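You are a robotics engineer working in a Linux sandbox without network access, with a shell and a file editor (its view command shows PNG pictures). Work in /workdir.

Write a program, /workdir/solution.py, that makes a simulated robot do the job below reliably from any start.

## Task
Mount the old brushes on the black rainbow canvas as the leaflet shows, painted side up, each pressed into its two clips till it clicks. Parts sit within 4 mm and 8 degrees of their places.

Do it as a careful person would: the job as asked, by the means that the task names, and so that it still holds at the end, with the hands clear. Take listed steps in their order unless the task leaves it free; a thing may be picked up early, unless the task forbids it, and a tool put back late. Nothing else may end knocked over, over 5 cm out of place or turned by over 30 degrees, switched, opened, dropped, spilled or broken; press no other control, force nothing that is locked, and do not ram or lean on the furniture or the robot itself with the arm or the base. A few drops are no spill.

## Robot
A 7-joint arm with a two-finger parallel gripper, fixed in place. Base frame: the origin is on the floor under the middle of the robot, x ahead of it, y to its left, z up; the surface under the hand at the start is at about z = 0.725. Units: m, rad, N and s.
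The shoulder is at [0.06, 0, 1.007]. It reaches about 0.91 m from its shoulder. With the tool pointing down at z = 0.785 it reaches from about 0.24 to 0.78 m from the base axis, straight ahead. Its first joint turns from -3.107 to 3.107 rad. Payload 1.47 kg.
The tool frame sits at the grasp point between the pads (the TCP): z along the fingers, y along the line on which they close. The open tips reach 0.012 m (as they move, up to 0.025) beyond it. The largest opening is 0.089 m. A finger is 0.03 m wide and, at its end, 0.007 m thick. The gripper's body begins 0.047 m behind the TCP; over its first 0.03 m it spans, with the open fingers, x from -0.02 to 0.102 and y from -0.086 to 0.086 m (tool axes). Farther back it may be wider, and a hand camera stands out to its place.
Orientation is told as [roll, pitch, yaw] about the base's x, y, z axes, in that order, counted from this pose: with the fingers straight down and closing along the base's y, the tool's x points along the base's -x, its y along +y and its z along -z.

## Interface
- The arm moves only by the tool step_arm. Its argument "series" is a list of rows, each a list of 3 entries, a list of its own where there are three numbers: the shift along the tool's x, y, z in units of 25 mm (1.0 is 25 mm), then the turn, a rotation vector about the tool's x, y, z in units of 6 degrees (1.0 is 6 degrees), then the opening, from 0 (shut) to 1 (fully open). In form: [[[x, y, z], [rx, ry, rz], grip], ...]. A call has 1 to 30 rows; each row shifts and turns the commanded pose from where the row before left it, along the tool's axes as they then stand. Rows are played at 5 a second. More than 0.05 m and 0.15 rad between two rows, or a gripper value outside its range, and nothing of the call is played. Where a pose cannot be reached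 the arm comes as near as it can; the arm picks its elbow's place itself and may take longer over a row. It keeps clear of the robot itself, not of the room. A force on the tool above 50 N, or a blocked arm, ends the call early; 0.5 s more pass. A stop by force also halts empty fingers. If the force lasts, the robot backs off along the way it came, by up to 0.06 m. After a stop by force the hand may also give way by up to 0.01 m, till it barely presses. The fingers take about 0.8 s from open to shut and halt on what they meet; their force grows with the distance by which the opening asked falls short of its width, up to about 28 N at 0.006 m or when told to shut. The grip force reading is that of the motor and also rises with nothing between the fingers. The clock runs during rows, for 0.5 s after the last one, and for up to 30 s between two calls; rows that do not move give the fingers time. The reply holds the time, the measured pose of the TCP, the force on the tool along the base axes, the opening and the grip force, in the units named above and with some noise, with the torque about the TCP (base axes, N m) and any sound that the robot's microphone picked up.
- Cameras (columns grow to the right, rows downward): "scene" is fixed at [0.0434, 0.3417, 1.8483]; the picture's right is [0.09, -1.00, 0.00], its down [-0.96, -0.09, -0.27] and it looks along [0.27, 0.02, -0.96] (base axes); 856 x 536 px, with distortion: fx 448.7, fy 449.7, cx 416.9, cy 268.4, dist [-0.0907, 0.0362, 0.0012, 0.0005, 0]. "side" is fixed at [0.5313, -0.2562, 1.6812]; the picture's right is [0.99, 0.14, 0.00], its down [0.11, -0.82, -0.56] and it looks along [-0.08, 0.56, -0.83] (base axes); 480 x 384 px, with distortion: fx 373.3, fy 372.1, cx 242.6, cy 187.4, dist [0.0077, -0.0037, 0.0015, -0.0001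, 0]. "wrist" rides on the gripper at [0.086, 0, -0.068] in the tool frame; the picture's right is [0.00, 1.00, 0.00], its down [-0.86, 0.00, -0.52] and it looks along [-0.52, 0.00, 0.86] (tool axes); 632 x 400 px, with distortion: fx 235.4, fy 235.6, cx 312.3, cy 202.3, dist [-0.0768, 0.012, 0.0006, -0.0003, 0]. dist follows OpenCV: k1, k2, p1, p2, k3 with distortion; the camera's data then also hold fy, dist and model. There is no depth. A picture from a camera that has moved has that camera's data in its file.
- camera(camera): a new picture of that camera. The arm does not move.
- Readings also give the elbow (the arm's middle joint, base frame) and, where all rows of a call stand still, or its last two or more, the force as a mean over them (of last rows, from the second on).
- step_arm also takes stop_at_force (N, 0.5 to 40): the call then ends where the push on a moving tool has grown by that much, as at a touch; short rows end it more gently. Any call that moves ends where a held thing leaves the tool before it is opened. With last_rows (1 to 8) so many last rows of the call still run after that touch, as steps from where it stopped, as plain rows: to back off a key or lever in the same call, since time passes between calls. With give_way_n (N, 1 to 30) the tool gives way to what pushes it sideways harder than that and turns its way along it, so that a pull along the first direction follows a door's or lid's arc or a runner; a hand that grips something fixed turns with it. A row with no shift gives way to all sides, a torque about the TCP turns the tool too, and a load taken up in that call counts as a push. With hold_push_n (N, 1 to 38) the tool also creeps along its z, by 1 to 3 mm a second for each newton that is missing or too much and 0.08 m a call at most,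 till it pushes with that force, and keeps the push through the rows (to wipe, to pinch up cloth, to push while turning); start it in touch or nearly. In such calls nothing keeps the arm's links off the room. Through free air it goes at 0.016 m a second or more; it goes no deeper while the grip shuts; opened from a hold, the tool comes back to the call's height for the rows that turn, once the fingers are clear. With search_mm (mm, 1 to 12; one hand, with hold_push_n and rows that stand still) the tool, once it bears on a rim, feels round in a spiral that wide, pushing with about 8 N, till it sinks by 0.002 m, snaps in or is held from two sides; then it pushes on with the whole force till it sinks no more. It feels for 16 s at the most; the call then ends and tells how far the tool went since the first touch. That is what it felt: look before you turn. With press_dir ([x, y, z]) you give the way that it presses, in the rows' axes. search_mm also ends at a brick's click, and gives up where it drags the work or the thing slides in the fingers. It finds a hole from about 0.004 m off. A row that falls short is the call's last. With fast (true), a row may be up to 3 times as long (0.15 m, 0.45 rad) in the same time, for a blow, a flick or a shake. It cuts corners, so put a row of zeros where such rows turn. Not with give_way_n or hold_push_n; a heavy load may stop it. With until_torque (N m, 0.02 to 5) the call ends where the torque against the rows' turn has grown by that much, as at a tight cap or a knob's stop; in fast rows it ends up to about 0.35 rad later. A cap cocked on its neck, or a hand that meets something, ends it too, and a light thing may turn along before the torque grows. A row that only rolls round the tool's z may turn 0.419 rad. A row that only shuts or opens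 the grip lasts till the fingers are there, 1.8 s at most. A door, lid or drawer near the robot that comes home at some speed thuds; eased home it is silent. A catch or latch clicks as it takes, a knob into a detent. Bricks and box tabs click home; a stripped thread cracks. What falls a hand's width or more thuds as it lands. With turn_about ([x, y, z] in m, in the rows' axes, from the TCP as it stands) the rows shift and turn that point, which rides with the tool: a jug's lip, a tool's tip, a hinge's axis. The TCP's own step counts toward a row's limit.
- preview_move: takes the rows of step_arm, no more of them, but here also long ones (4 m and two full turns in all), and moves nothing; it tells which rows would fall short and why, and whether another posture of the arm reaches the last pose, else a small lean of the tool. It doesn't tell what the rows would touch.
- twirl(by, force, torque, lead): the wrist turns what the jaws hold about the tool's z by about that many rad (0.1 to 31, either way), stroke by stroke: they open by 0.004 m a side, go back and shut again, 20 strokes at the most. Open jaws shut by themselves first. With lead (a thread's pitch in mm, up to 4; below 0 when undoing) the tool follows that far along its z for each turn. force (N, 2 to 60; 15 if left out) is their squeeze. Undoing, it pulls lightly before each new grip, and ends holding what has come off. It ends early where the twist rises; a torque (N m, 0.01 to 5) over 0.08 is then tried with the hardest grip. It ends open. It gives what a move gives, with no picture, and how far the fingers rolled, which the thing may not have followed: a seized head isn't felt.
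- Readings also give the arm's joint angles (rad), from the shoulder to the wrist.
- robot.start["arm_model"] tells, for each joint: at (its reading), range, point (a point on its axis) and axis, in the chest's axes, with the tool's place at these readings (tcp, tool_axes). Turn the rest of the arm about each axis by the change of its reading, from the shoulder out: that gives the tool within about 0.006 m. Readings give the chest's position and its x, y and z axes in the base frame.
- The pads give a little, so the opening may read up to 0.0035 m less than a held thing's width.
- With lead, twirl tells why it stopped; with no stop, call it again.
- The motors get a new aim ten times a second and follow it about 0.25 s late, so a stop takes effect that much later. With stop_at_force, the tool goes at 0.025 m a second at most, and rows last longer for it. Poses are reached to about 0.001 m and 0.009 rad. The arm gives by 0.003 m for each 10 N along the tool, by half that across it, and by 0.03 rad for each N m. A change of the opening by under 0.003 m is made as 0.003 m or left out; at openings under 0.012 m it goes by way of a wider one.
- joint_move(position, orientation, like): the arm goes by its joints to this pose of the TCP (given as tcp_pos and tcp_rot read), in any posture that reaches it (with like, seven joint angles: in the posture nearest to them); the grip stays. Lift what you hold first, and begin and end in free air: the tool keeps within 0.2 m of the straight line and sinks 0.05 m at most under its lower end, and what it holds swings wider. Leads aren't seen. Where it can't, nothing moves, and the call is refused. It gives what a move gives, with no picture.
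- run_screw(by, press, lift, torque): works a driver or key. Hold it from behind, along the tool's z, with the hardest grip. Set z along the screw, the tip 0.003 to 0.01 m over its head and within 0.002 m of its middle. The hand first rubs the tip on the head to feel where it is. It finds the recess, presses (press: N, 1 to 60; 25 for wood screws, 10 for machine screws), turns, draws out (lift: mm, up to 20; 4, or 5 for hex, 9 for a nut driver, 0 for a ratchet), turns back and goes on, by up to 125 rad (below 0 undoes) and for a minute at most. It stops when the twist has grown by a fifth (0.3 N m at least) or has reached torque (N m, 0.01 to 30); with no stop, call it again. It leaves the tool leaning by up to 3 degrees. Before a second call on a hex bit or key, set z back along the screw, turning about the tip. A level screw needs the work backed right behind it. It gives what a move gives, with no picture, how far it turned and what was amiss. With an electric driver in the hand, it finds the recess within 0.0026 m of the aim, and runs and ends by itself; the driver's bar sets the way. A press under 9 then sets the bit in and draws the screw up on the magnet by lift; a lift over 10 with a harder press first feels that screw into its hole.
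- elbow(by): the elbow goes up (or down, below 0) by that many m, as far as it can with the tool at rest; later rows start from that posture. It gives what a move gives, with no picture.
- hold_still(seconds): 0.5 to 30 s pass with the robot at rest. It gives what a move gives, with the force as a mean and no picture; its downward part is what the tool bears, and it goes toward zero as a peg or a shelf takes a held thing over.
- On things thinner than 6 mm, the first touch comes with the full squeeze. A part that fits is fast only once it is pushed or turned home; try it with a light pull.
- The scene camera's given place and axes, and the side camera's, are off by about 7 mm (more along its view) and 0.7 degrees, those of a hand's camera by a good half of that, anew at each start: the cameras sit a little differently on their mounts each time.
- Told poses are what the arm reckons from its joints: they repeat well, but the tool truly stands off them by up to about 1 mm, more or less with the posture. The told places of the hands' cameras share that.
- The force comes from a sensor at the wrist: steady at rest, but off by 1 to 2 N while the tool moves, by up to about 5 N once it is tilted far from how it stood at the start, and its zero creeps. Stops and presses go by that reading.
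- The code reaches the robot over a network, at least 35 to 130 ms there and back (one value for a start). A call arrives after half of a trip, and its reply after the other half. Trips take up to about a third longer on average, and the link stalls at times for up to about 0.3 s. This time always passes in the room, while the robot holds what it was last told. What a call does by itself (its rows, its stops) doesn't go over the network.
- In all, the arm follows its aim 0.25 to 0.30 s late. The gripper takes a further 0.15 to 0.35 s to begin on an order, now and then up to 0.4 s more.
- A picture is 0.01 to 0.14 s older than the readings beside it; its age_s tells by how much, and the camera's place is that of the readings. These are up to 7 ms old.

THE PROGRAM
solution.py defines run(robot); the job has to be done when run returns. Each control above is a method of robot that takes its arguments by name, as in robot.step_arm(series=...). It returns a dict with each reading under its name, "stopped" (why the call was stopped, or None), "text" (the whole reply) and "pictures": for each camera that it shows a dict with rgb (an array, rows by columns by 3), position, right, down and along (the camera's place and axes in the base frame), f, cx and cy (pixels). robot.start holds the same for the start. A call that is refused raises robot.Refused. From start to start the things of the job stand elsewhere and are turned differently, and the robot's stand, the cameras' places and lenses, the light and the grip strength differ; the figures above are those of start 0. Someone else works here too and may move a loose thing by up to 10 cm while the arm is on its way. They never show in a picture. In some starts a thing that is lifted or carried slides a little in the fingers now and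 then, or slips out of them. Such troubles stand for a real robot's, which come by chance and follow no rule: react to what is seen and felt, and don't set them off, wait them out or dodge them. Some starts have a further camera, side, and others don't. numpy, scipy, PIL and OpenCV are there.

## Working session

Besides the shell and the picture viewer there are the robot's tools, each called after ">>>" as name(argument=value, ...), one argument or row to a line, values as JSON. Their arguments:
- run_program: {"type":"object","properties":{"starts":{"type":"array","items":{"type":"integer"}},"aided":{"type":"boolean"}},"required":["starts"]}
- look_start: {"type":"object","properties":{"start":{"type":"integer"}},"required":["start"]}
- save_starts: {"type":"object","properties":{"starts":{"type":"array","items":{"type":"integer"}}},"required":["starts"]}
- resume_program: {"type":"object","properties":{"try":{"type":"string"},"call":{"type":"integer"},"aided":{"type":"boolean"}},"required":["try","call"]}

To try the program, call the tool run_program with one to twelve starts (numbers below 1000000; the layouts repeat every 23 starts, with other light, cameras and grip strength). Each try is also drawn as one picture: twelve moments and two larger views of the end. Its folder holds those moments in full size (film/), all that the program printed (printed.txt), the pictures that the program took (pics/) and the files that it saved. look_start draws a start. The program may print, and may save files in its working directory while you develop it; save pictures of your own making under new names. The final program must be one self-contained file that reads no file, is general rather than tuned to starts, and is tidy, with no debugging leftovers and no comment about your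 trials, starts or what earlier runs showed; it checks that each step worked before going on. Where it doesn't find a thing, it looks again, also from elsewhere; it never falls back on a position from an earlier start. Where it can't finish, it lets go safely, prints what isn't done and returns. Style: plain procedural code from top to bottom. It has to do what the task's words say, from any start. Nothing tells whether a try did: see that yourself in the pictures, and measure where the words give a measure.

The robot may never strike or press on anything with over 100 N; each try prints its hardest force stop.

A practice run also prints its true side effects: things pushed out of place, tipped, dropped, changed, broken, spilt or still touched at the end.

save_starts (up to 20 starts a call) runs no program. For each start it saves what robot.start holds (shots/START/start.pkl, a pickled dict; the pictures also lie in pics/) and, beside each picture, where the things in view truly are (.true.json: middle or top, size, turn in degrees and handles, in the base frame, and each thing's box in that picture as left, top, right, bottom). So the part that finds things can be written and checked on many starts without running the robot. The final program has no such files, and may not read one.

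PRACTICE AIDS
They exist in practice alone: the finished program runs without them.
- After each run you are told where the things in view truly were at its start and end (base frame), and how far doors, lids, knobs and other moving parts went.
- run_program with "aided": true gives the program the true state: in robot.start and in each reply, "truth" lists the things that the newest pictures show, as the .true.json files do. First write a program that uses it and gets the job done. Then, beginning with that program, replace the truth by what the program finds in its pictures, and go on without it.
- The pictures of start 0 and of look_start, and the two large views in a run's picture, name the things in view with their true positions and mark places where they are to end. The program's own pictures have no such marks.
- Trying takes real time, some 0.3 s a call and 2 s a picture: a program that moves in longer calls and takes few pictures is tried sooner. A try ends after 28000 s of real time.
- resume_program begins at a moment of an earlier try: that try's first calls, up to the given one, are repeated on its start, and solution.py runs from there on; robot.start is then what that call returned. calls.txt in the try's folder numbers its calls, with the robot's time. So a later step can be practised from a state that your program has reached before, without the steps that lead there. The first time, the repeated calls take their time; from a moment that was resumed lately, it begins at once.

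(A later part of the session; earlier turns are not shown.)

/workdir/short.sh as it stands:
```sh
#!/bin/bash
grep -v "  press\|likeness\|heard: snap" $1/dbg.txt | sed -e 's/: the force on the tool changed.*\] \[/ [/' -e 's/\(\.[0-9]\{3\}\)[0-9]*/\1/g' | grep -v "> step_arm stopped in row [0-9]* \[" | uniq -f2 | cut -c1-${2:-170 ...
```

>>> run_program(
  starts=[27,32,41,23,24,26,28,29,30,31,33,20],
  aided=true,
)

```text
start 27: the program ran to its end; ended at 1088 s after 710 calls; force stops 0; side effects: none; picture: runs/017_start27/film.png
truly, at the start (base frame, m): black rainbow canvas middle [0.431, 0.256, 0.744], turned -47.0 degrees; flat green brush middle [0.138, 0.458, 0.749], turned 45.0 degrees; pointed green brush middle [0.206, 0.52, 0.749], turned 45.0 degrees; flat yellow brush middle [0.062, 0.451, 0.745], turned 44.0 degrees; pointed yellow brush middle [0.639, -0.011, 0.749], turned -139.0 degrees; pointed orange brush middle [0.782, 0.106, 0.749], turned -139.0 degrees; flat orange brush middle [0.269, 0.587, 0.749], turned 45.0 degrees; flat red brush middle [0.238, 0.553, 0.749], turned 45.0 degrees; pointed red brush middle [0.175, 0.486, 0.749], turned 45.0 degrees; flat pink brush middle [0.856, 0.144, 0.731], turned -150.0 degrees; pointed pink brush middle [0.535, -0.09, 0.731], turned 33.0 degrees; pointed purple brush middle [0.718, 0.039, 0.749], turned -139.0 degrees; flat purple brush middle [0.678, 0.015, 0.749], turned -139.0 degrees; pointed blue brush middle [0.328, 0.709, 0.731], turned -65.0 degrees; flat blue brush middle [0.64, -0.082, 0.746], turned 44.0 degrees; brush rest middle [0.682, 0.01, 0.735], turned -49.0 degrees
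truly, at the end (base frame, m): black rainbow canvas middle [0.444, 0.269, 0.744], turned -48.0 degrees; flat green brush middle [0.328, 0.4, 0.757], turned -48.0 degrees; pointed green brush middle [0.343, 0.377, 0.757], turned -48.0 degrees; flat yellow brush middle [0.36, 0.356, 0.757], turned -48.0 degrees; pointed yellow brush middle [0.369, 0.328, 0.757], turned -49.0 degrees; pointed orange brush middle [0.392, 0.312, 0.757], turned -48.0 degrees; flat orange brush middle [0.412, 0.294, 0.757], turned -48.0 degrees; flat red brush middle [0.435, 0.278, 0.757], turned -48.0 degrees; pointed red brush middle [0.449, 0.255, 0.757], turned -48.0 degrees; flat pink brush middle [0.462, 0.231, 0.757], turned -49.0 degrees; pointed pink brush middle [0.48, 0.211, 0.757], turned -49.0 degrees; pointed purple brush middle [0.51, 0.201, 0.757], turned -48.0 degrees; flat purple brush middle [0.52, 0.173, 0.757], turned -48.0 degrees; pointed blue brush middle [0.541, 0.156, 0.757], turned -48.0 degrees; flat blue brush middle [0.553, 0.131, 0.757], turned -48.0 degrees; brush picture leaflet middle [0.599, 0.463, 0.858], turned -44.0 degrees
Not done: the pointed orange brush is not in its clips.
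Not done: the flat orange brush is not in its clips.

start 32: the program ran to its end; ended at 1099 s after 727 calls; force stops 0; side effects: none; picture: runs/017_start32/film.png
truly, at the start (base frame, m): black rainbow canvas middle [0.435, -0.115, 0.744], turned -90.0 degrees; flat green brush middle [0.339, 0.253, 0.749], turned -2.0 degrees; pointed green brush middle [0.431, 0.245, 0.749], turned -2.0 degrees; flat yellow brush middle [0.264, 0.266, 0.731], turned 177.0 degrees; pointed yellow brush middle [0.45, -0.445, 0.75], turned 175.0 degrees; pointed orange brush middle [0.674, -0.527, 0.731], turned 157.0 degrees; flat orange brush middle [0.523, 0.246, 0.749], turned -2.0 degrees; flat red brush middle [0.654, 0.239, 0.731], turned -22.0 degrees; pointed red brush middle [0.474, 0.288, 0.747], turned 0.0 degrees; flat pink brush middle [0.587, -0.488, 0.749], turned 171.0 degrees; pointed pink brush middle [0.36, -0.447, 0.749], turned 171.0 degrees; pointed purple brush middle [0.54, -0.491, 0.749], turned 171.0 degrees; flat purple brush middle [0.495, -0.476, 0.749], turned 171.0 degrees; pointed blue brush middle [0.569, 0.245, 0.749], turned -2.0 degrees; flat blue brush middle [0.405, -0.459, 0.749], turned 171.0 degrees; brush rest middle [0.494, -0.482, 0.735], turned -99.0 degrees
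truly, at the end (base frame, m): black rainbow canvas middle [0.437, -0.124, 0.744], turned -90.0 degrees; flat green brush middle [0.436, 0.051, 0.757], turned -90.0 degrees; pointed green brush middle [0.433, 0.024, 0.757], turned -89.0 degrees; flat yellow brush middle [0.432, -0.003, 0.757], turned -90.0 degrees; pointed yellow brush middle [0.42, -0.03, 0.757], turned -90.0 degrees; pointed orange brush middle [0.427, -0.057, 0.757], turned -90.0 degrees; flat orange brush middle [0.43, -0.084, 0.757], turned -90.0 degrees; flat red brush middle [0.436, -0.111, 0.757], turned -90.0 degrees; pointed red brush middle [0.432, -0.138, 0.757], turned -90.0 degrees; flat pink brush middle [0.426, -0.165, 0.757], turned -90.0 degrees; pointed pink brush middle [0.426, -0.192, 0.757], turned -90.0 degrees; pointed purple brush middle [0.442, -0.219, 0.757], turned -90.0 degrees; flat purple brush middle [0.431, -0.246, 0.757], turned -90.0 degrees; pointed blue brush middle [0.436, -0.273, 0.757], turned -90.0 degrees; flat blue brush middle [0.428, -0.3, 0.757], turned -89.0 degrees; brush picture leaflet middle [0.712, -0.156, 0.858], turned -88.0 degrees
Not done: the pointed orange brush is not in its clips.
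Not done: the flat orange brush is not in its clips.

start 41: the program ran to its end; ended at 1163 s after 676 calls; force stops 0; side effects: none; picture: runs/017_start41/film.png
truly, at the start (base frame, m): black rainbow canvas middle [0.443, 0.133, 0.744], turned -87.0 degrees; flat green brush middle [0.399, 0.518, 0.743], turned 11.0 degrees; pointed green brush middle [0.459, 0.465, 0.749], turned 8.0 degrees; flat yellow brush middle [0.305, 0.489, 0.747], turned 15.0 degrees; pointed yellow brush middle [0.255, -0.028, 0.731], turned 175.0 degrees; pointed orange brush middle [0.67, -0.193, 0.735], turned 77.0 degrees; flat orange brush middle [0.55, 0.48, 0.749], turned 8.0 degrees; flat red brush middle [0.505, 0.472, 0.749], turned 8.0 degrees; pointed red brush middle [0.252, 0.263, 0.731], turned 8.0 degrees; flat pink brush middle [0.648, -0.283, 0.739], turned -122.0 degrees; pointed pink brush middle [0.322, -0.196, 0.749], turned 177.0 degrees; pointed purple brush middle [0.504, -0.22, 0.749], turned 177.0 degrees; flat purple brush middle [0.418, -0.214, 0.749], turned 0.0 degrees; pointed blue brush middle [0.674, 0.53, 0.731], turned 73.0 degrees; flat blue brush middle [0.367, -0.203, 0.749], turned 177.0 degrees; brush rest middle [0.459, -0.216, 0.735], turned -93.0 degrees
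truly, at the end (base frame, m): black rainbow canvas middle [0.446, 0.209, 0.744], turned -90.0 degrees; flat green brush middle [0.445, 0.384, 0.757], turned -90.0 degrees; pointed green brush middle [0.441, 0.357, 0.757], turned -90.0 degrees; flat yellow brush middle [0.44, 0.33, 0.757], turned -90.0 degrees; pointed yellow brush middle [0.429, 0.303, 0.757], turned -90.0 degrees; pointed orange brush middle [0.435, 0.276, 0.757], turned -90.0 degrees; flat orange brush middle [0.438, 0.249, 0.757], turned -90.0 degrees; flat red brush middle [0.445, 0.222, 0.757], turned -90.0 degrees; pointed red brush middle [0.441, 0.195, 0.757], turned -90.0 degrees; flat pink brush middle [0.436, 0.169, 0.757], turned 0.0 degrees; pointed pink brush middle [0.436, 0.142, 0.757], turned 90.0 degrees; pointed purple brush middle [0.45, 0.114, 0.757], turned -90.0 degrees; flat purple brush middle [0.44, 0.087, 0.757], turned -90.0 degrees; pointed blue brush middle [0.445, 0.06, 0.757], turned -90.0 degrees; flat blue brush middle [0.437, 0.033, 0.757], turned -90.0 degrees; brush picture leaflet middle [0.701, 0.092, 0.858], turned -90.0 degrees
Stopped: Too much has gone wrong to go on safely.
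Not done: the flat pink brush is not in its clips.
Not done: the pointed pink brush is not in its clips.

start 23: the program ran to its end; ended at 634 s after 459 calls; force stops 0; side effects: none; picture: runs/017_start23/film.png
truly, at the start (base frame, m): black rainbow canvas middle [0.394, 0.379, 0.744], turned -42.0 degrees; flat green brush middle [0.113, 0.56, 0.749], turned 51.0 degrees; pointed green brush middle [0.127, 0.689, 0.742], turned 27.0 degrees; flat yellow brush middle [0.086, 0.522, 0.749], turned 51.0 degrees; pointed yellow brush middle [0.599, 0.095, 0.749], turned -155.0 degrees; pointed orange brush middle [0.768, 0.168, 0.749], turned -155.0 degrees; flat orange brush middle [0.23, 0.701, 0.749], turned 51.0 degrees; flat red brush middle [0.166, 0.344, 0.731], turned -135.0 degrees; pointed red brush middle [0.147, 0.591, 0.749], turned 51.0 degrees; flat pink brush middle [0.726, 0.15, 0.749], turned -155.0 degrees; pointed pink brush middle [0.491, 0.024, 0.731], turned 35.0 degrees; pointed purple brush middle [0.772, 0.288, 0.731], turned 31.0 degrees; flat purple brush middle [0.643, 0.109, 0.749], turned -155.0 degrees; pointed blue brush middle [0.259, 0.737, 0.749], turned 51.0 degrees; flat blue brush middle [0.559, 0.072, 0.749], turned -155.0 degrees; brush picture leaflet middle [0.589, 0.568, 0.858], turned -45.0 degrees
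truly, at the end (base frame, m): black rainbow canvas middle [0.401, 0.382, 0.744], turned -42.0 degrees; flat green brush middle [0.27, 0.5, 0.757], turned -42.0 degrees; pointed green brush middle [0.288, 0.479, 0.757], turned -42.0 degrees; flat yellow brush middle [0.307, 0.46, 0.757], turned -42.0 degrees; pointed yellow brush middle [0.319, 0.433, 0.757], turned -42.0 degrees; pointed orange brush middle [0.344, 0.42, 0.757], turned -42.0 degrees; flat orange brush middle [0.366, 0.404, 0.757], turned -42.0 degrees; flat red brush middle [0.39, 0.391, 0.757], turned -42.0 degrees; pointed red brush middle [0.408, 0.369, 0.757], turned -42.0 degrees; flat pink brush middle [0.423, 0.347, 0.757], turned -42.0 degrees; pointed pink brush middle [0.443, 0.329, 0.757], turned -42.0 degrees; pointed purple brush middle [0.474, 0.322, 0.757], turned -42.0 degrees; flat purple brush middle [0.487, 0.296, 0.757], turned -42.0 degrees; pointed blue brush middle [0.51, 0.282, 0.757], turned -42.0 degrees; flat blue brush middle [0.525, 0.258, 0.757], turned -42.0 degrees

start 24: the program ran to its end; ended at 577 s after 376 calls; force stops 0; side effects: relief blue flat is still touched; picture: runs/017_start24/film.png
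truly, at the start (base frame, m): black rainbow canvas middle [0.439, -0.074, 0.744], turned -91.0 degrees; flat green brush middle [0.255, 0.123, 0.731], turned -4.0 degrees; pointed green brush middle [0.446, 0.278, 0.749], turned 3.0 degrees; flat yellow brush middle [0.308, 0.272, 0.749], turned 3.0 degrees; pointed yellow brush middle [0.401, -0.431, 0.749], turned -173.0 degrees; pointed orange brush middle [0.657, -0.441, 0.74], turned -130.0 degrees; flat orange brush middle [0.538, 0.287, 0.749], turned 3.0 degrees; flat red brush middle [0.597, 0.312, 0.749], turned 18.0 degrees; pointed red brush middle [0.4, 0.274, 0.749], turned 3.0 degrees; flat pink brush middle [0.538, -0.418, 0.749], turned -173.0 degrees; pointed pink brush middle [0.309, -0.442, 0.749], turned -173.0 degrees; pointed purple brush middle [0.276, -0.41, 0.731], turned -175.0 degrees; flat purple brush middle [0.447, -0.432, 0.749], turned -173.0 degrees; pointed blue brush middle [0.67, 0.262, 0.731], turned 173.0 degrees; flat blue brush middle [0.355, -0.441, 0.749], turned -173.0 degrees; brush picture leaflet middle [0.693, -0.093, 0.858], turned -90.0 degrees
truly, at the end (base frame, m): black rainbow canvas middle [0.44, -0.075, 0.744], turned -90.0 degrees; flat green brush middle [0.441, 0.101, 0.757], turned -90.0 degrees; pointed green brush middle [0.437, 0.074, 0.757], turned -90.0 degrees; flat yellow brush middle [0.436, 0.047, 0.757], turned -90.0 degrees; pointed yellow brush middle [0.424, 0.02, 0.757], turned -90.0 degrees; pointed orange brush middle [0.43, -0.007, 0.757], turned -90.0 degrees; flat orange brush middle [0.433, -0.034, 0.757], turned -90.0 degrees; flat red brush middle [0.439, -0.061, 0.757], turned -90.0 degrees; pointed red brush middle [0.435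, -0.088, 0.757], turned -90.0 degrees; flat pink brush middle [0.428, -0.115, 0.757], turned -90.0 degrees; pointed pink brush middle [0.428, -0.142, 0.757], turned -91.0 degrees; pointed purple brush middle [0.443, -0.169, 0.757], turned -90.0 degrees; flat purple brush middle [0.432, -0.196, 0.757], turned -90.0 degrees; pointed blue brush middle [0.437, -0.223, 0.757], turned -90.0 degrees; flat blue brush middle [0.404, -0.249, 0.8], turned -92.0 degrees; brush rest middle [0.448, -0.438, 0.735], turned -83.0 degrees
Traceback (most recent call last):
  File "solution.py", line 1361, in run
    try: _run(Rec(robot))
         ~~~~^^^^^^^^^^^^
  File "solution.py", line 1303, in run
    mount_all()
    ~~~~~~~~~^^
  File "solution.py", line 1289, in mount_all
    if lane not in S.mounted and mount(lane):
                                 ~~~~~^^^^^^
  File "solution.py", line 1258, in mount
    if lay(lane, grip) and seat(lane):
       ~~~^^^^^^^^^^^^
  File "solution.py", line 1140, in lay
    S.held = slide_in_hand(grip.view, view)
             ~~~~~~~~~~~~~^^^^^^^^^^^^^^^^^
  File "solution.py", line 752, in slide_in_hand
    DBG('  likeness', likeness([best])[0], len(spots))
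                      ~~~~~~~~^^^^^^^^
  File "solution.py", line 747, in likeness
    then = sample(before, (place + spots @ axes.T)[None], textures[0])[0][0]
           ~~~~~~^^^^^^^^^^^^^^^^^^^^^^^^^^^^^^^^^^^^^^^^^^^^^^^^^^^^^
  File "solution.py", line 102, in sample
    return cv2.remap(view.rgb if image is None else image, x, y, cv2.INTER_LINEAR), seen
           ~~~~~~~~~^^^^^^^^^^^^^^^^^^^^^^^^^^^^^^^^^^^^^^^^^^^^^^^^^^^^^^^^^^^^^^
cv2.error: OpenCV(4.12.0) /io/opencv/modules/imgproc/src/imgwarp.cpp:1703: error: (-215:Assertion failed) !_map1.empty() in function 'remap'

start 26: the program ran to its end; ended at 729 s after 472 calls; force stops 0; side effects: none; picture: runs/017_start26/film.png
truly, at the start (base frame, m): black rainbow canvas middle [0.318, 0.376, 0.744], turned -45.0 degrees; flat green brush middle [-0.01, 0.572, 0.749], turned 34.0 degrees; pointed green brush middle [0.101, 0.64, 0.749], turned 34.0 degrees; flat yellow brush middle [0.118, 0.336, 0.731], turned -127.0 degrees; pointed yellow brush middle [0.541, 0.089, 0.75], turned 48.0 degrees; pointed orange brush middle [0.679, 0.199, 0.749], turned -135.0 degrees; flat orange brush middle [0.143, 0.673, 0.749], turned 34.0 degrees; flat red brush middle [0.203, 0.738, 0.731], turned -143.0 degrees; pointed red brush middle [0.031, 0.592, 0.749], turned 34.0 degrees; flat pink brush middle [0.645, 0.168, 0.749], turned -135.0 degrees; pointed pink brush middle [0.52, 0.034, 0.75], turned 52.0 degrees; pointed purple brush middle [0.619, 0.128, 0.749], turned -135.0 degrees; flat purple brush middle [0.581, 0.101, 0.749], turned -135.0 degrees; pointed blue brush middle [0.181, 0.699, 0.749], turned 34.0 degrees; flat blue brush middle [0.397, 0.044, 0.731], turned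 42.0 degrees; brush rest middle [0.066, 0.623, 0.735], turned -56.0 degrees
truly, at the end (base frame, m): black rainbow canvas middle [0.324, 0.37, 0.744], turned -45.0 degrees; flat green brush middle [0.2, 0.494, 0.757], turned -45.0 degrees; pointed green brush middle [0.216, 0.473, 0.757], turned -45.0 degrees; flat yellow brush middle [0.234, 0.453, 0.757], turned -45.0 degrees; pointed yellow brush middle [0.245, 0.425, 0.757], turned -45.0 degrees; pointed orange brush middle [0.269, 0.411, 0.757], turned -45.0 degrees; flat orange brush middle [0.29, 0.394, 0.757], turned -45.0 degrees; flat red brush middle [0.314, 0.379, 0.757], turned -45.0 degrees; pointed red brush middle [0.33, 0.357, 0.757], turned -45.0 degrees; flat pink brush middle [0.344, 0.334, 0.757], turned -45.0 degrees; pointed pink brush middle [0.364, 0.315, 0.757], turned -45.0 degrees; pointed purple brush middle [0.394, 0.306, 0.757], turned -45.0 degrees; flat purple brush middle [0.405, 0.28, 0.757], turned -45.0 degrees; pointed blue brush middle [0.428, 0.264, 0.757], turned -45.0 degrees; flat blue brush middle [0.441, 0.239, 0.757], turned -45.0 degrees; brush picture leaflet middle [0.542, 0.521, 0.858], turned -47.0 degrees

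start 28: the program ran to its end; ended at 525 s after 396 calls; force stops 0; side effects: none; picture: runs/017_start28/film.png
truly, at the start (base frame, m): black rainbow canvas middle [0.491, 0.041, 0.744], turned -91.0 degrees; flat green brush middle [0.379, 0.424, 0.749], turned -4.0 degrees; pointed green brush middle [0.47, 0.412, 0.749], turned -4.0 degrees; flat yellow brush middle [0.333, 0.424, 0.749], turned -4.0 degrees; pointed yellow brush middle [0.435, -0.317, 0.749], turned -173.0 degrees; pointed orange brush middle [0.618, -0.298, 0.749], turned -173.0 degrees; flat orange brush middle [0.715, 0.381, 0.731], turned 6.0 degrees; flat red brush middle [0.518, 0.429, 0.749], turned -12.0 degrees; pointed red brush middle [0.424, 0.414, 0.749], turned -4.0 degrees; flat pink brush middle [0.691, -0.335, 0.731], turned -163.0 degrees; pointed pink brush middle [0.344, -0.328, 0.749], turned -173.0 degrees; pointed purple brush middle [0.547, -0.311, 0.749], turned 24.0 degrees; flat purple brush middle [0.481, -0.317, 0.749], turned -173.0 degrees; pointed blue brush middle [0.608, 0.406, 0.749], turned -4.0 degrees; flat blue brush middle [0.311, -0.395, 0.731], turned -167.0 degrees; brush rest middle [0.482, -0.323, 0.735], turned -83.0 degrees
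truly, at the end (base frame, m): black rainbow canvas middle [0.497, 0.042, 0.744], turned -91.0 degrees; flat green brush middle [0.499, 0.218, 0.757], turned -90.0 degrees; pointed green brush middle [0.495, 0.191, 0.757], turned -90.0 degrees; flat yellow brush middle [0.493, 0.164, 0.757], turned -91.0 degrees; pointed yellow brush middle [0.481, 0.137, 0.757], turned -90.0 degrees; pointed orange brush middle [0.487, 0.11, 0.757], turned -91.0 degrees; flat orange brush middle [0.49, 0.083, 0.757], turned -91.0 degrees; flat red brush middle [0.496, 0.056, 0.757], turned -91.0 degrees; pointed red brush middle [0.492, 0.029, 0.757], turned -90.0 degrees; flat pink brush middle [0.485, 0.002, 0.757], turned -91.0 degrees; pointed pink brush middle [0.485, -0.025, 0.757], turned -90.0 degrees; pointed purple brush middle [0.5, -0.052, 0.757], turned -90.0 degrees; flat purple brush middle [0.489, -0.079, 0.757], turned -91.0 degrees; pointed blue brush middle [0.494, -0.106, 0.757], turned -91.0 degrees; flat blue brush middle [0.486, -0.133, 0.757], turned -91.0 degrees; brush picture leaflet middle [0.763, 0.0, 0.858], turned -88.0 degrees

start 29: the program ran to its end; ended at 533 s after 385 calls; force stops 0; side effects: none; picture: runs/017_start29/film.png
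truly, at the start (base frame, m): black rainbow canvas middle [0.435, -0.115, 0.744], turned -90.0 degrees; flat green brush middle [0.341, 0.297, 0.749], turned -14.0 degrees; pointed green brush middle [0.429, 0.271, 0.749], turned -14.0 degrees; flat yellow brush middle [0.287, 0.395, 0.74], turned 4.0 degrees; pointed yellow brush middle [0.273, -0.3, 0.731], turned -2.0 degrees; pointed orange brush middle [0.629, -0.468, 0.731], turned -169.0 degrees; flat orange brush middle [0.519, 0.253, 0.749], turned -14.0 degrees; flat red brush middle [0.474, 0.261, 0.749], turned -14.0 degrees; pointed red brush middle [0.384, 0.28, 0.749], turned -14.0 degrees; flat pink brush middle [0.528, -0.456, 0.749], turned 179.0 degrees; pointed pink brush middle [0.286, -0.513, 0.744], turned -16.0 degrees; pointed purple brush middle [0.482, -0.465, 0.749], turned 179.0 degrees; flat purple brush middle [0.436, -0.456, 0.749], turned 179.0 degrees; pointed blue brush middle [0.647, 0.288, 0.731], turned 40.0 degrees; flat blue brush middle [0.345, -0.452, 0.749], turned 179.0 degrees; brush rest middle [0.43, 0.276, 0.735], turned -104.0 degrees
truly, at the end (base frame, m): black rainbow canvas middle [0.435, -0.113, 0.744], turned -90.0 degrees; flat green brush middle [0.434, 0.063, 0.757], turned -90.0 degrees; pointed green brush middle [0.43, 0.036, 0.757], turned -90.0 degrees; flat yellow brush middle [0.429, 0.008, 0.757], turned -90.0 degrees; pointed yellow brush middle [0.418, -0.018, 0.757], turned -90.0 degrees; pointed orange brush middle [0.424, -0.046, 0.757], turned -90.0 degrees; flat orange brush middle [0.427, -0.072, 0.757], turned -90.0 degrees; flat red brush middle [0.434, -0.099, 0.757], turned -90.0 degrees; pointed red brush middle [0.43, -0.127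, 0.757], turned -90.0 degrees; flat pink brush middle [0.424, -0.153, 0.757], turned -90.0 degrees; pointed pink brush middle [0.424, -0.181, 0.757], turned -90.0 degrees; pointed purple brush middle [0.439, -0.207, 0.757], turned -90.0 degrees; flat purple brush middle [0.429, -0.234, 0.757], turned -90.0 degrees; pointed blue brush middle [0.434, -0.261, 0.757], turned -90.0 degrees; flat blue brush middle [0.426, -0.289, 0.757], turned -90.0 degrees; brush picture leaflet middle [0.713, -0.1, 0.858], turned -92.0 degrees

start 30: the program ran to its end; ended at 540 s after 301 calls; force stops 0; side effects: relief orange round is still touched; picture: runs/017_start30/film.png
truly, at the start (base frame, m): black rainbow canvas middle [0.423, 0.035, 0.744], turned -97.0 degrees; flat green brush middle [0.261, 0.39, 0.731], turned 2.0 degrees; pointed green brush middle [0.44, 0.365, 0.749], turned 0.0 degrees; flat yellow brush middle [0.302, 0.366, 0.749], turned 0.0 degrees; pointed yellow brush middle [0.387, -0.291, 0.749], turned 175.0 degrees; pointed orange brush middle [0.561, -0.351, 0.748], turned -176.0 degrees; flat orange brush middle [0.641, 0.406, 0.731], turned -171.0 degrees; flat red brush middle [0.485, 0.433, 0.743], turned -172.0 degrees; pointed red brush middle [0.36, 0.461, 0.74], turned 168.0 degrees; flat pink brush middle [0.621, -0.323, 0.731], turned 180.0 degrees; pointed pink brush middle [0.283, -0.314, 0.748], turned 14.0 degrees; pointed purple brush middle [0.478, -0.312, 0.749], turned 175.0 degrees; flat purple brush middle [0.433, -0.301, 0.749], turned 175.0 degrees; pointed blue brush middle [0.578, 0.369, 0.749], turned 0.0 degrees; flat blue brush middle [0.341, -0.291, 0.749], turned 175.0 degrees; brush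 rest middle [0.432, -0.307, 0.735], turned -95.0 degrees
truly, at the end (base frame, m): black rainbow canvas middle [0.408, -0.095, 0.744], turned -96.0 degrees; flat green brush middle [0.426, 0.079, 0.757], turned -96.0 degrees; pointed green brush middle [0.419, 0.053, 0.757], turned -95.0 degrees; flat yellow brush middle [0.416, 0.026, 0.757], turned -96.0 degrees; pointed yellow brush middle [0.372, 0.003, 0.763], turned -95.0 degrees; pointed orange brush middle [0.377, 0.111, 0.805], turned -96.0 degrees; flat orange brush middle [0.641, 0.406, 0.731], turned -171.0 degrees; flat red brush middle [0.486, 0.433, 0.743], turned -172.0 degrees; pointed red brush middle [0.36, 0.461, 0.74], turned 168.0 degrees; flat pink brush middle [0.621, -0.323, 0.731], turned 180.0 degrees; pointed pink brush middle [0.278, -0.34, 0.743], turned 23.0 degrees; pointed purple brush middle [0.476, -0.359, 0.749], turned 172.0 degrees; flat purple brush middle [0.43, -0.346, 0.749], turned 174.0 degrees; pointed blue brush middle [0.578, 0.369, 0.749], turned 0.0 degrees; flat blue brush middle [0.338, -0.335, 0.749], turned 175.0 degrees; brush picture leaflet middle [0.708, 0.015, 0.858], turned -87.0 degrees
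Traceback (most recent call last):
  File "solution.py", line 1361, in run
    try: _run(Rec(robot))
         ~~~~^^^^^^^^^^^^
  File "solution.py", line 1303, in run
    mount_all()
    ~~~~~~~~~^^
  File "solution.py", line 1289, in mount_all
    if lane not in S.mounted and mount(lane):
                                 ~~~~~^^^^^^
  File "solution.py", line 1258, in mount
    if lay(lane, grip) and seat(lane):
       ~~~^^^^^^^^^^^^
  File "solution.py", line 1140, in lay
    S.held = slide_in_hand(grip.view, view)
             ~~~~~~~~~~~~~^^^^^^^^^^^^^^^^^
  File "solution.py", line 752, in slide_in_hand
    DBG('  likeness', likeness([best])[0], len(spots))
                      ~~~~~~~~^^^^^^^^
  File "solution.py", line 747, in likeness
    then = sample(before, (place + spots @ axes.T)[None], textures[0])[0][0]
           ~~~~~~^^^^^^^^^^^^^^^^^^^^^^^^^^^^^^^^^^^^^^^^^^^^^^^^^^^^^
  File "solution.py", line 102, in sample
    return cv2.remap(view.rgb if image is None else image, x, y, cv2.INTER_LINEAR), seen
           ~~~~~~~~~^^^^^^^^^^^^^^^^^^^^^^^^^^^^^^^^^^^^^^^^^^^^^^^^^^^^^^^^^^^^^^
cv2.error: OpenCV(4.12.0) /io/opencv/modules/imgproc/src/imgwarp.cpp:1703: error: (-215:Assertion failed) !_map1.empty() in function 'remap'

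start 31: the program ran to its end; ended at 732 s after 500 calls; force stops 0; side effects: none; picture: runs/017_start31/film.png
truly, at the start (base frame, m): black rainbow canvas middle [0.397, 0.232, 0.744], turned -45.0 degrees; flat green brush middle [0.26, 0.687, 0.731], turned -137.0 degrees; pointed green brush middle [0.185, 0.492, 0.749], turned 52.0 degrees; flat yellow brush middle [0.099, 0.384, 0.749], turned 52.0 degrees; pointed yellow brush middle [0.644, -0.02, 0.749], turned -138.0 degrees; pointed orange brush middle [0.822, 0.172, 0.731], turned -133.0 degrees; flat orange brush middle [0.239, 0.567, 0.749], turned 52.0 degrees; flat red brush middle [0.213, 0.529, 0.749], turned 52.0 degrees; pointed red brush middle [0.158, 0.455, 0.749], turned 52.0 degrees; flat pink brush middle [0.748, 0.07, 0.749], turned -138.0 degrees; pointed pink brush middle [0.581, -0.147, 0.731], turned -113.0 degrees; pointed purple brush middle [0.79, 0.156, 0.731], turned -132.0 degrees; flat purple brush middle [0.682, 0.006, 0.749], turned -138.0 degrees; pointed blue brush middle [0.267, 0.603, 0.749], turned 52.0 degrees; flat blue brush middle [0.612, -0.054, 0.749], turned -138.0 degrees; brush picture leaflet middle [0.589, 0.436, 0.858], turned -49.0 degrees
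truly, at the end (base frame, m): black rainbow canvas middle [0.408, 0.23, 0.744], turned -45.0 degrees; flat green brush middle [0.285, 0.355, 0.757], turned -46.0 degrees; pointed green brush middle [0.302, 0.333, 0.757], turned -45.0 degrees; flat yellow brush middle [0.32, 0.313, 0.757], turned -45.0 degrees; pointed yellow brush middle [0.33, 0.285, 0.757], turned -45.0 degrees; pointed orange brush middle [0.354, 0.27, 0.757], turned -46.0 degrees; flat orange brush middle [0.375, 0.253, 0.757], turned -45.0 degrees; flat red brush middle [0.398, 0.239, 0.757], turned -45.0 degrees; pointed red brush middle [0.414, 0.217, 0.757], turned -45.0 degrees; flat pink brush middle [0.429, 0.193, 0.757], turned -45.0 degrees; pointed pink brush middle [0.448, 0.174, 0.757], turned -45.0 degrees; pointed purple brush middle [0.478, 0.165, 0.757], turned -45.0 degrees; flat purple brush middle [0.489, 0.138, 0.757], turned -46.0 degrees; pointed blue brush middle [0.512, 0.123, 0.757], turned -46.0 degrees; flat blue brush middle [0.525, 0.098, 0.757], turned -45.0 degrees; brush picture leaflet middle [0.589, 0.436, 0.858], turned -49.0 degrees

start 33: the program ran to its end; ended at 444 s after 275 calls; force stops 0; side effects: none; picture: runs/017_start33/film.png
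truly, at the start (base frame, m): black rainbow canvas middle [0.39, 0.297, 0.744], turned -42.0 degrees; flat green brush middle [0.08, 0.467, 0.749], turned 65.0 degrees; pointed green brush middle [0.123, 0.548, 0.749], turned 65.0 degrees; flat yellow brush middle [0.063, 0.423, 0.749], turned 65.0 degrees; pointed yellow brush middle [0.786, 0.083, 0.74], turned 45.0 degrees; pointed orange brush middle [0.801, 0.204, 0.731], turned 67.0 degrees; flat orange brush middle [0.159, 0.633, 0.749], turned 65.0 degrees; flat red brush middle [0.142, 0.59, 0.749], turned 65.0 degrees; pointed red brush middle [0.105, 0.505, 0.749], turned 65.0 degrees; flat pink brush middle [0.691, 0.124, 0.749], turned -134.0 degrees; pointed pink brush middle [0.529, -0.04, 0.749], turned -134.0 degrees; pointed purple brush middle [0.667, 0.083, 0.749], turned -134.0 degrees; flat purple brush middle [0.423, 0.007, 0.731], turned -139.0 degrees; pointed blue brush middle [0.288, 0.654, 0.731], turned -133.0 degrees; flat blue brush middle [0.564, -0.01, 0.749], turned -134.0 degrees; brush rest middle [0.634, 0.051, 0.735], turned -44.0 degrees
truly, at the end (base frame, m): black rainbow canvas middle [0.413, 0.327, 0.744], turned -48.0 degrees; flat green brush middle [0.295, 0.457, 0.757], turned -48.0 degrees; pointed green brush middle [0.31, 0.434, 0.757], turned -48.0 degrees; flat yellow brush middle [0.063, 0.423, 0.749], turned 65.0 degrees; pointed yellow brush middle [0.358, 0.261, 0.758], turned -42.0 degrees; pointed orange brush middle [0.801, 0.204, 0.731], turned 67.0 degrees; flat orange brush middle [0.159, 0.633, 0.749], turned 65.0 degrees; flat red brush middle [0.142, 0.59, 0.749], turned 65.0 degrees; pointed red brush middle [0.105, 0.505, 0.749], turned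 65.0 degrees; flat pink brush middle [0.693, 0.125, 0.749], turned -134.0 degrees; pointed pink brush middle [0.531, -0.038, 0.749], turned -134.0 degrees; pointed purple brush middle [0.669, 0.085, 0.749], turned -134.0 degrees; flat purple brush middle [0.423, 0.007, 0.731], turned -139.0 degrees; pointed blue brush middle [0.288, 0.654, 0.731], turned -133.0 degrees; flat blue brush middle [0.566, -0.008, 0.749], turned -134.0 degrees; brush picture leaflet middle [0.589, 0.498, 0.858], turned -45.0 degrees
Stopped: The lane can't be reached with the brush.
Not done: the flat yellow brush is not in its clips.
Not done: the pointed yellow brush is not in its clips.
Not done: the pointed orange brush is not in its clips.
Not done: the flat orange brush is not in its clips.
Not done: the flat red brush is not in its clips.
Not done: the pointed red brush is not in its clips.
Not done: the flat pink brush is not in its clips.
Not done: the pointed pink brush is not in its clips.
Not done: the pointed purple brush is not in its clips.
Not done: the flat purple brush is not in its clips.
Not done: the pointed blue brush is not in its clips.
Not done: the flat blue brush is not in its clips.

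start 20: the program ran to its end; ended at 633 s after 454 calls; force stops 0; side effects: none; picture: runs/017_start20/film.png
truly, at the start (base frame, m): black rainbow canvas middle [0.45, -0.112, 0.744], turned -90.0 degrees; flat green brush middle [0.331, 0.27, 0.749], turned -3.0 degrees; pointed green brush middle [0.429, 0.341, 0.742], turned 3.0 degrees; flat yellow brush middle [0.285, 0.269, 0.749], turned -3.0 degrees; pointed yellow brush middle [0.451, -0.46, 0.749], turned -178.0 degrees; pointed orange brush middle [0.635, -0.46, 0.749], turned -178.0 degrees; flat orange brush middle [0.515, 0.258, 0.749], turned -3.0 degrees; flat red brush middle [0.469, 0.258, 0.749], turned -3.0 degrees; pointed red brush middle [0.638, 0.274, 0.731], turned -36.0 degrees; flat pink brush middle [0.587, -0.45, 0.75], turned -169.0 degrees; pointed pink brush middle [0.314, -0.518, 0.731], turned 8.0 degrees; pointed purple brush middle [0.543, -0.471, 0.749], turned -178.0 degrees; flat purple brush middle [0.497, -0.465, 0.749], turned -178.0 degrees; pointed blue brush middle [0.561, 0.256, 0.749], turned -3.0 degrees; flat blue brush middle [0.405, -0.466, 0.749], turned -178.0 degrees; brush rest middle [0.423, 0.265, 0.735], turned -93.0 degrees
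truly, at the end (base frame, m): black rainbow canvas middle [0.451, -0.124, 0.744], turned -90.0 degrees; flat green brush middle [0.45, 0.051, 0.757], turned -90.0 degrees; pointed green brush middle [0.446, 0.024, 0.757], turned -90.0 degrees; flat yellow brush middle [0.445, -0.003, 0.757], turned -90.0 degrees; pointed yellow brush middle [0.433, -0.03, 0.757], turned -90.0 degrees; pointed orange brush middle [0.44, -0.057, 0.757], turned -90.0 degrees; flat orange brush middle [0.443, -0.084, 0.757], turned -89.0 degrees; flat red brush middle [0.45, -0.111, 0.757], turned -90.0 degrees; pointed red brush middle [0.446, -0.138, 0.757], turned -89.0 degrees; flat pink brush middle [0.439, -0.165, 0.757], turned -90.0 degrees; pointed pink brush middle [0.44, -0.192, 0.757], turned -90.0 degrees; pointed purple brush middle [0.455, -0.219, 0.757], turned -90.0 degrees; flat purple brush middle [0.445, -0.246, 0.757], turned -89.0 degrees; pointed blue brush middle [0.45, -0.273, 0.757], turned -90.0 degrees; flat blue brush middle [0.442, -0.3, 0.757], turned -89.0 degrees; brush picture leaflet middle [0.714, -0.094, 0.858], turned -89.0 degrees
```

```bash
cd /workdir && for s in 27 32 41; do echo "== $s"; grep -h "final" runs/017_start$s/dbg.txt | awk '{printf "%s:%.2f ", $4,$5} END {print ""}'; done; echo; ./short.sh runs/017_start33 150 | awk '/LANE 1 /{f=1} f' | head -90
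```

```text
== 27
0:0.34 1:0.20 2:0.68 3:0.59 4:0.02 5:0.00 6:1.00 7:1.00 8:0.35 9:0.30 10:0.94 11:0.94 12:1.00 13:1.00 0:0.31 1:0.21 2:0.63 3:0.60 6:1.00 7:1.00 8:0.42 9:0.27 10:0.89 11:0.92 12:1.00 13:1.00 
== 32
0:0.60 1:0.46 2:0.77 3:0.63 4:0.05 5:0.04 6:1.00 7:1.00 8:0.61 9:0.65 10:1.00 11:1.00 12:1.00 13:1.00 0:0.57 1:0.44 2:0.81 3:0.82 6:1.00 7:1.00 8:0.67 9:0.60 10:1.00 11:1.00 12:1.00 13:1.00 
== 41
0:0.98 1:0.98 2:1.00 3:0.99 4:0.35 5:0.26 6:1.00 7:1.00 10:1.00 11:1.00 12:1.00 13:1.00 

[76 125] LANE 1 True
[78 129] side 0.573 -0.124 0.109 err [-714.8 -368.1  -20.3] z0.728 p0.1 t0
[80 131] hover 0.567 err [-752.1 -280.3   -9.2] z0.739 p7.2 t0 0.822
[80 131] grip (offset=(0.029), aside=0, opening=0.021, blocked=(0.175), cost=(15.621), pitch=(0.0), roll=(-0.034))
[82 136] down short 0.555 low 16.549 err [-0.299  0.139 -0.555] [0.5 0.4 0.8] [-0.009  1.152  0.333  0.857 -0.195  1.21  -2.128]
[83 138] shut 0.011 [ 0.5 -0.8  1.3] [-0.761 -0.147 -0.321]
[84 138]   truth in hand shut [ 747.067 -283.294   76.093] 0
[87 143] MOVED pointed yellow brush [0.787, 0.082, 0.74] [0.274, 0.349, 0.799] 44.0 -42.0 ('carry', 2)
[87 143]   truth in hand carry [ -88.763 -206.9     34.948] 0
[87 143] track [0.477 0.606 2.263] 0.907
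[87 143]   slid [0. 0. 0.] 0.648
[89 146] laid False [0.22  0.506 0.327] [ 0.3  0.1 -0.5] 0.011 [ 0.675  0.436  0.323  2.084 -0.251  0.661  0.332]
[93 150] MOVED pointed yellow brush [0.274, 0.349, 0.799] [0.293, 0.371, 0.757] -42.0 -42.0 ('lane', 2)
[93 150]   truth in lane [-205.819 -120.369   -8.   ] 107.0 0
[95 152] track [-0.473 -0.502 -1.494] 0.816
[95 152] inspect 7.5 9.0 0.951 0.046
[98 158] regrip 0.0 0.0 0.009 True 0.011 [0.001 0.285 0.3  ]
[99 160]   pull [ 0.2  0.2 -0.6] [ 0.2  0.3 -0.9]
[105 167]   truth in lane [-203.001 -129.621   -8.   ] 108.0 0
[107 169] track [ 1.962  2.528 -9.563] 0.831
[107 169] inspect 0.0 9.5 0.952 0.050
[110 175] regrip 0.0 0.0 0.009 True 0.011 [-0.22   0.124 -1.3  ]
[111 177]   pull [ 0.4  0.4 -0.5] [ 0.4  0.3 -0.7]
[117 184] MOVED flat green brush [0.263, 0.418, 0.757] [0.266, 0.422, 0.757] -43.0 -43.0 ('lane', 2)
[117 184] MOVED pointed green brush [0.28, 0.397, 0.757] [0.283, 0.401, 0.757] -43.0 -43.0 ('lane', 2)
[117 184] MOVED pointed yellow brush [0.295, 0.374, 0.757] [0.298, 0.378, 0.757] -42.0 -43.0 ('lane', 2)
[117 184]   truth in lane [-203.1   -132.448   -8.   ] 108.0 0
[119 186] track [  2.009   2.496 -11.523] 0.882
[119 186] inspect 0.0 9.5 0.949 0.055
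[122 192] regrip 0.0 0.0 0.009 True 0.011 [-0.194 -0.135 -1.7  ]
[123 194]   pull [ 0.2  0.1 -0.5] [ 0.  -0.1 -0.8]
[129 202]   truth in lane [-200.704 -140.92    -8.   ] 109.0 0
[131 205] track [ 1.638  2.17  -6.894] 0.826
[131 205] inspect 7.5 9.0 0.953 0.057
[134 211] regrip 0.0 0.0 0.009 True 0.011 [ 0.232  0.065 -1.   ]
[135 212]   pull [ 0.2 -0.1 -0.6] [-0.2  0.  -0.9]
[141 219] MOVED black rainbow canvas [0.396, 0.304, 0.744] [0.399, 0.308, 0.744] -44.0 -44.0 ('lane', 2)
[141 219] MOVED flat green brush [0.269, 0.425, 0.757] [0.274, 0.431, 0.757] -44.0 -45.0 ('lane', 2)
[141 219] MOVED pointed green brush [0.286, 0.404, 0.757] [0.29, 0.41, 0.757] -44.0 -45.0 ('lane', 2)
[141 219] MOVED pointed yellow brush [0.3, 0.38, 0.757] [0.304, 0.385, 0.757] -44.0 -45.0 ('lane', 2)
[141 219]   truth in lane [-200.084 -145.881   -8.   ] 109.0 0
[143 221] track [  3.198   3.727 -15.478] 0.882
[143 221] inspect 0.0 10.0 0.954 0.059
[146 227] regrip 0.0 0.0 0.01 True 0.011 [ 0.251 -0.361  0.1  ]
[147 229]   pull [ 0.4 -0.1 -0.3] [ 0.4 -0.1 -1. ]
[153 236] MOVED black rainbow canvas [0.399, 0.308, 0.744] [0.402, 0.312, 0.744] -44.0 -45.0 ('lane', 2)
[153 236] MOVED flat green brush [0.274, 0.431, 0.757] [0.279, 0.437, 0.757] -45.0 -45.0 ('lane', 2)
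[153 236] MOVED pointed green brush [0.29, 0.41, 0.757] [0.295, 0.415, 0.757] -45.0 -45.0 ('lane', 2)
[153 236] MOVED pointed yellow brush [0.304, 0.385, 0.757] [0.309, 0.391, 0.757] -45.0 -46.0 ('lane', 2)
[153 236]   truth in lane [-196.698 -156.42    -8.   ] 110.0 0
[155 239] track [  3.406   4.367 -13.069] 0.872
[155 239] inspect 0.0 10.0 0.955 0.059
[158 246] regrip 0.0 0.0 0.01 True 0.011 [ 0.167  0.526 -0.8  ]
[159 248]   pull [ 0.1 -0.1 -0.8] [ 0.4 -0.5 -1.4]
[165 256] MOVED black rainbow canvas [0.402, 0.312, 0.744] [0.405, 0.316, 0.744] -45.0 -46.0 ('survey', 2)
[165 256] MOVED flat green brush [0.279, 0.437, 0.757] [0.284, 0.443, 0.757] -45.0 -46.0 ('survey', 2)
[165 256] MOVED pointed green brush [0.295, 0.415, 0.757] [0.3, 0.421, 0.757] -45.0 -46.0 ('survey', 2)
[165 256] MOVED pointed yellow brush [0.309, 0.391, 0.757] [0.314, 0.397, 0.757] -46.0 -46.0 ('survey', 2)
[165 256] track [  2.717   3.72  -17.434] 0.948
[177 276] leaflet [ 0.001  0.163 -0.743] 0.88 cast [-0.007 -0.046] [0.01  0.119]
[177 276] loose 1:0.63/0.06 1:0.42/0.05 1:0.30/0.16 2:0.71/0.06 2:0.70/-0.08 3:0.86/0.18 3:0.82/-0.11 4:0.49/0.06 4:0.45/0.06 5:0.63/-0.13 6:0.92/-0.1
[179 296] side 0.739 0.067 0.061 err [ 187.  -183.1   10.2] z0.759 p7.3 t0
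[181 297] hover 0.637 err [ 172.6 -189.2    8.7] z0.757 p-0.7 t0 0.946
[181 297] grip (offset=(0.092), aside=0, opening=0.021, blocked=(0.026), cost=(0.0), pitch=(0.0), roll=(0.0))
[183 302] down short 2.635 low 30.552 err [ 0.292 -0.81  -2.635] [ 0.4 -0.1 -0.4] [ 0.412  0.417  0.593  2.175 -0.379  0.663  0.522]
[184 303] shut 0.011 [ 1.  -2.4 -0.5] [-0.302  0.414 -2.528]
[185 305]   pull [ 0.  -0.1 -1.1] [-0.3  0.6 -0.7]
[186 305]   truth in hand shut [-172.151 -190.2     10.207] 0
[189 307] MOVED pointed yellow brush [0.313, 0.397, 0.761] [0.331, 0.413, 0.811] -47.0 -46.0 ('carry', 2)
[189 307]   truth in hand carry [-199.616 -194.126   31.225] 0
[189 307] track [ 0.382  1.409 -0.888] 0.916
[189 307]   slid [0. 0. 0.] 0.773
[191 311] laid False [-0.101  0.351 -0.076] [-0.1 -0.2 -0.9] 0.011 [ 0.401  0.391  0.599  2.197 -0.361  0.648  0.496]
[195 315] MOVED pointed yellow brush [0.331, 0.413, 0.811] [0.312, 0.396, 0.757] -46.0 -46.0 ('lane', 2)
[195 315]   truth in lane [-192.323 -167.58    -8.   ] 111.0 0
[197 317] track [-0.311 -0.459 -1.882] 0.870
[197 317] inspect 0.0 11.0 0.950 0.051
[200 323] regrip 0.0 0.0 0.011 True 0.011 [ 0.068 -0.09  -0.7  ]
[201 324]   pull [-0.6  0.  -1.3] [ 0.5 -0.8 -1. ]
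[207 332] MOVED black rainbow canvas [0.405, 0.317, 0.744] [0.408, 0.321, 0.744] -46.0 -47.0 ('lane', 2)
[207 332] MOVED flat green brush [0.284, 0.444, 0.757] [0.288, 0.449, 0.757] -46.0 -47.0 ('lane', 2)
[207 332] MOVED pointed green brush [0.3, 0.422, 0.757] [0.304, 0.427, 0.757] -46.0 -47.0 ('lane', 2)
[207 332] MOVED pointed yellow brush [0.312, 0.396, 0.757] [0.317, 0.403, 0.757] -46.0 -47.0 ('lane', 2)
[207 332]   truth in lane [-188.388 -177.953   -8.   ] 112.0 0
[209 334] track [  2.563   4.064 -10.486] 0.882
[209 334] inspect 0.0 9.0 0.955 0.069
[212 340] regrip 0.0 0.0 0.009 True 0.011 [-0.02   0.126  1.   ]
[213 341]   pull [ 0.   0.3 -1.2] [-0.1 -0.2 -1.3]
[219 348] MOVED black rainbow canvas [0.408, 0.321, 0.744] [0.413, 0.326, 0.744] -47.0 -48.0 ('lane', 2)
[219 348] MOVED flat green brush [0.288, 0.449, 0.757] [0.295, 0.456, 0.757] -47.0 -48.0 ('lane', 2)
```

```bash
cd /workdir && cat v34.py; grep -h "loose" runs/017_start33/dbg.txt | head -1 | cut -c1-250; python v34.py runs/017_start33 78,80,93,95
```

```text
from dat import *
L=load(sys.argv[1]);calls=list(map(int,sys.argv[2].split(',')))
mont([e['pic']['rgb'] for e in L if e['call'] in calls],2)
[19 34] loose 0:0.66/-0.06 0:0.56/0.05 1:0.46/0.06 1:0.29/0.11 1:0.29/0.15 2:0.75/-0.07 2:0.60/0.29 3:0.88/0.18 3:0.85/-0.11 4:0.50/0.05 4:0.34/-0.04 5:0.67/-0.15 5:0.44/0.09 6:0.91/-0.24 6:0.71/0.25 6:0.28/-0.07
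```

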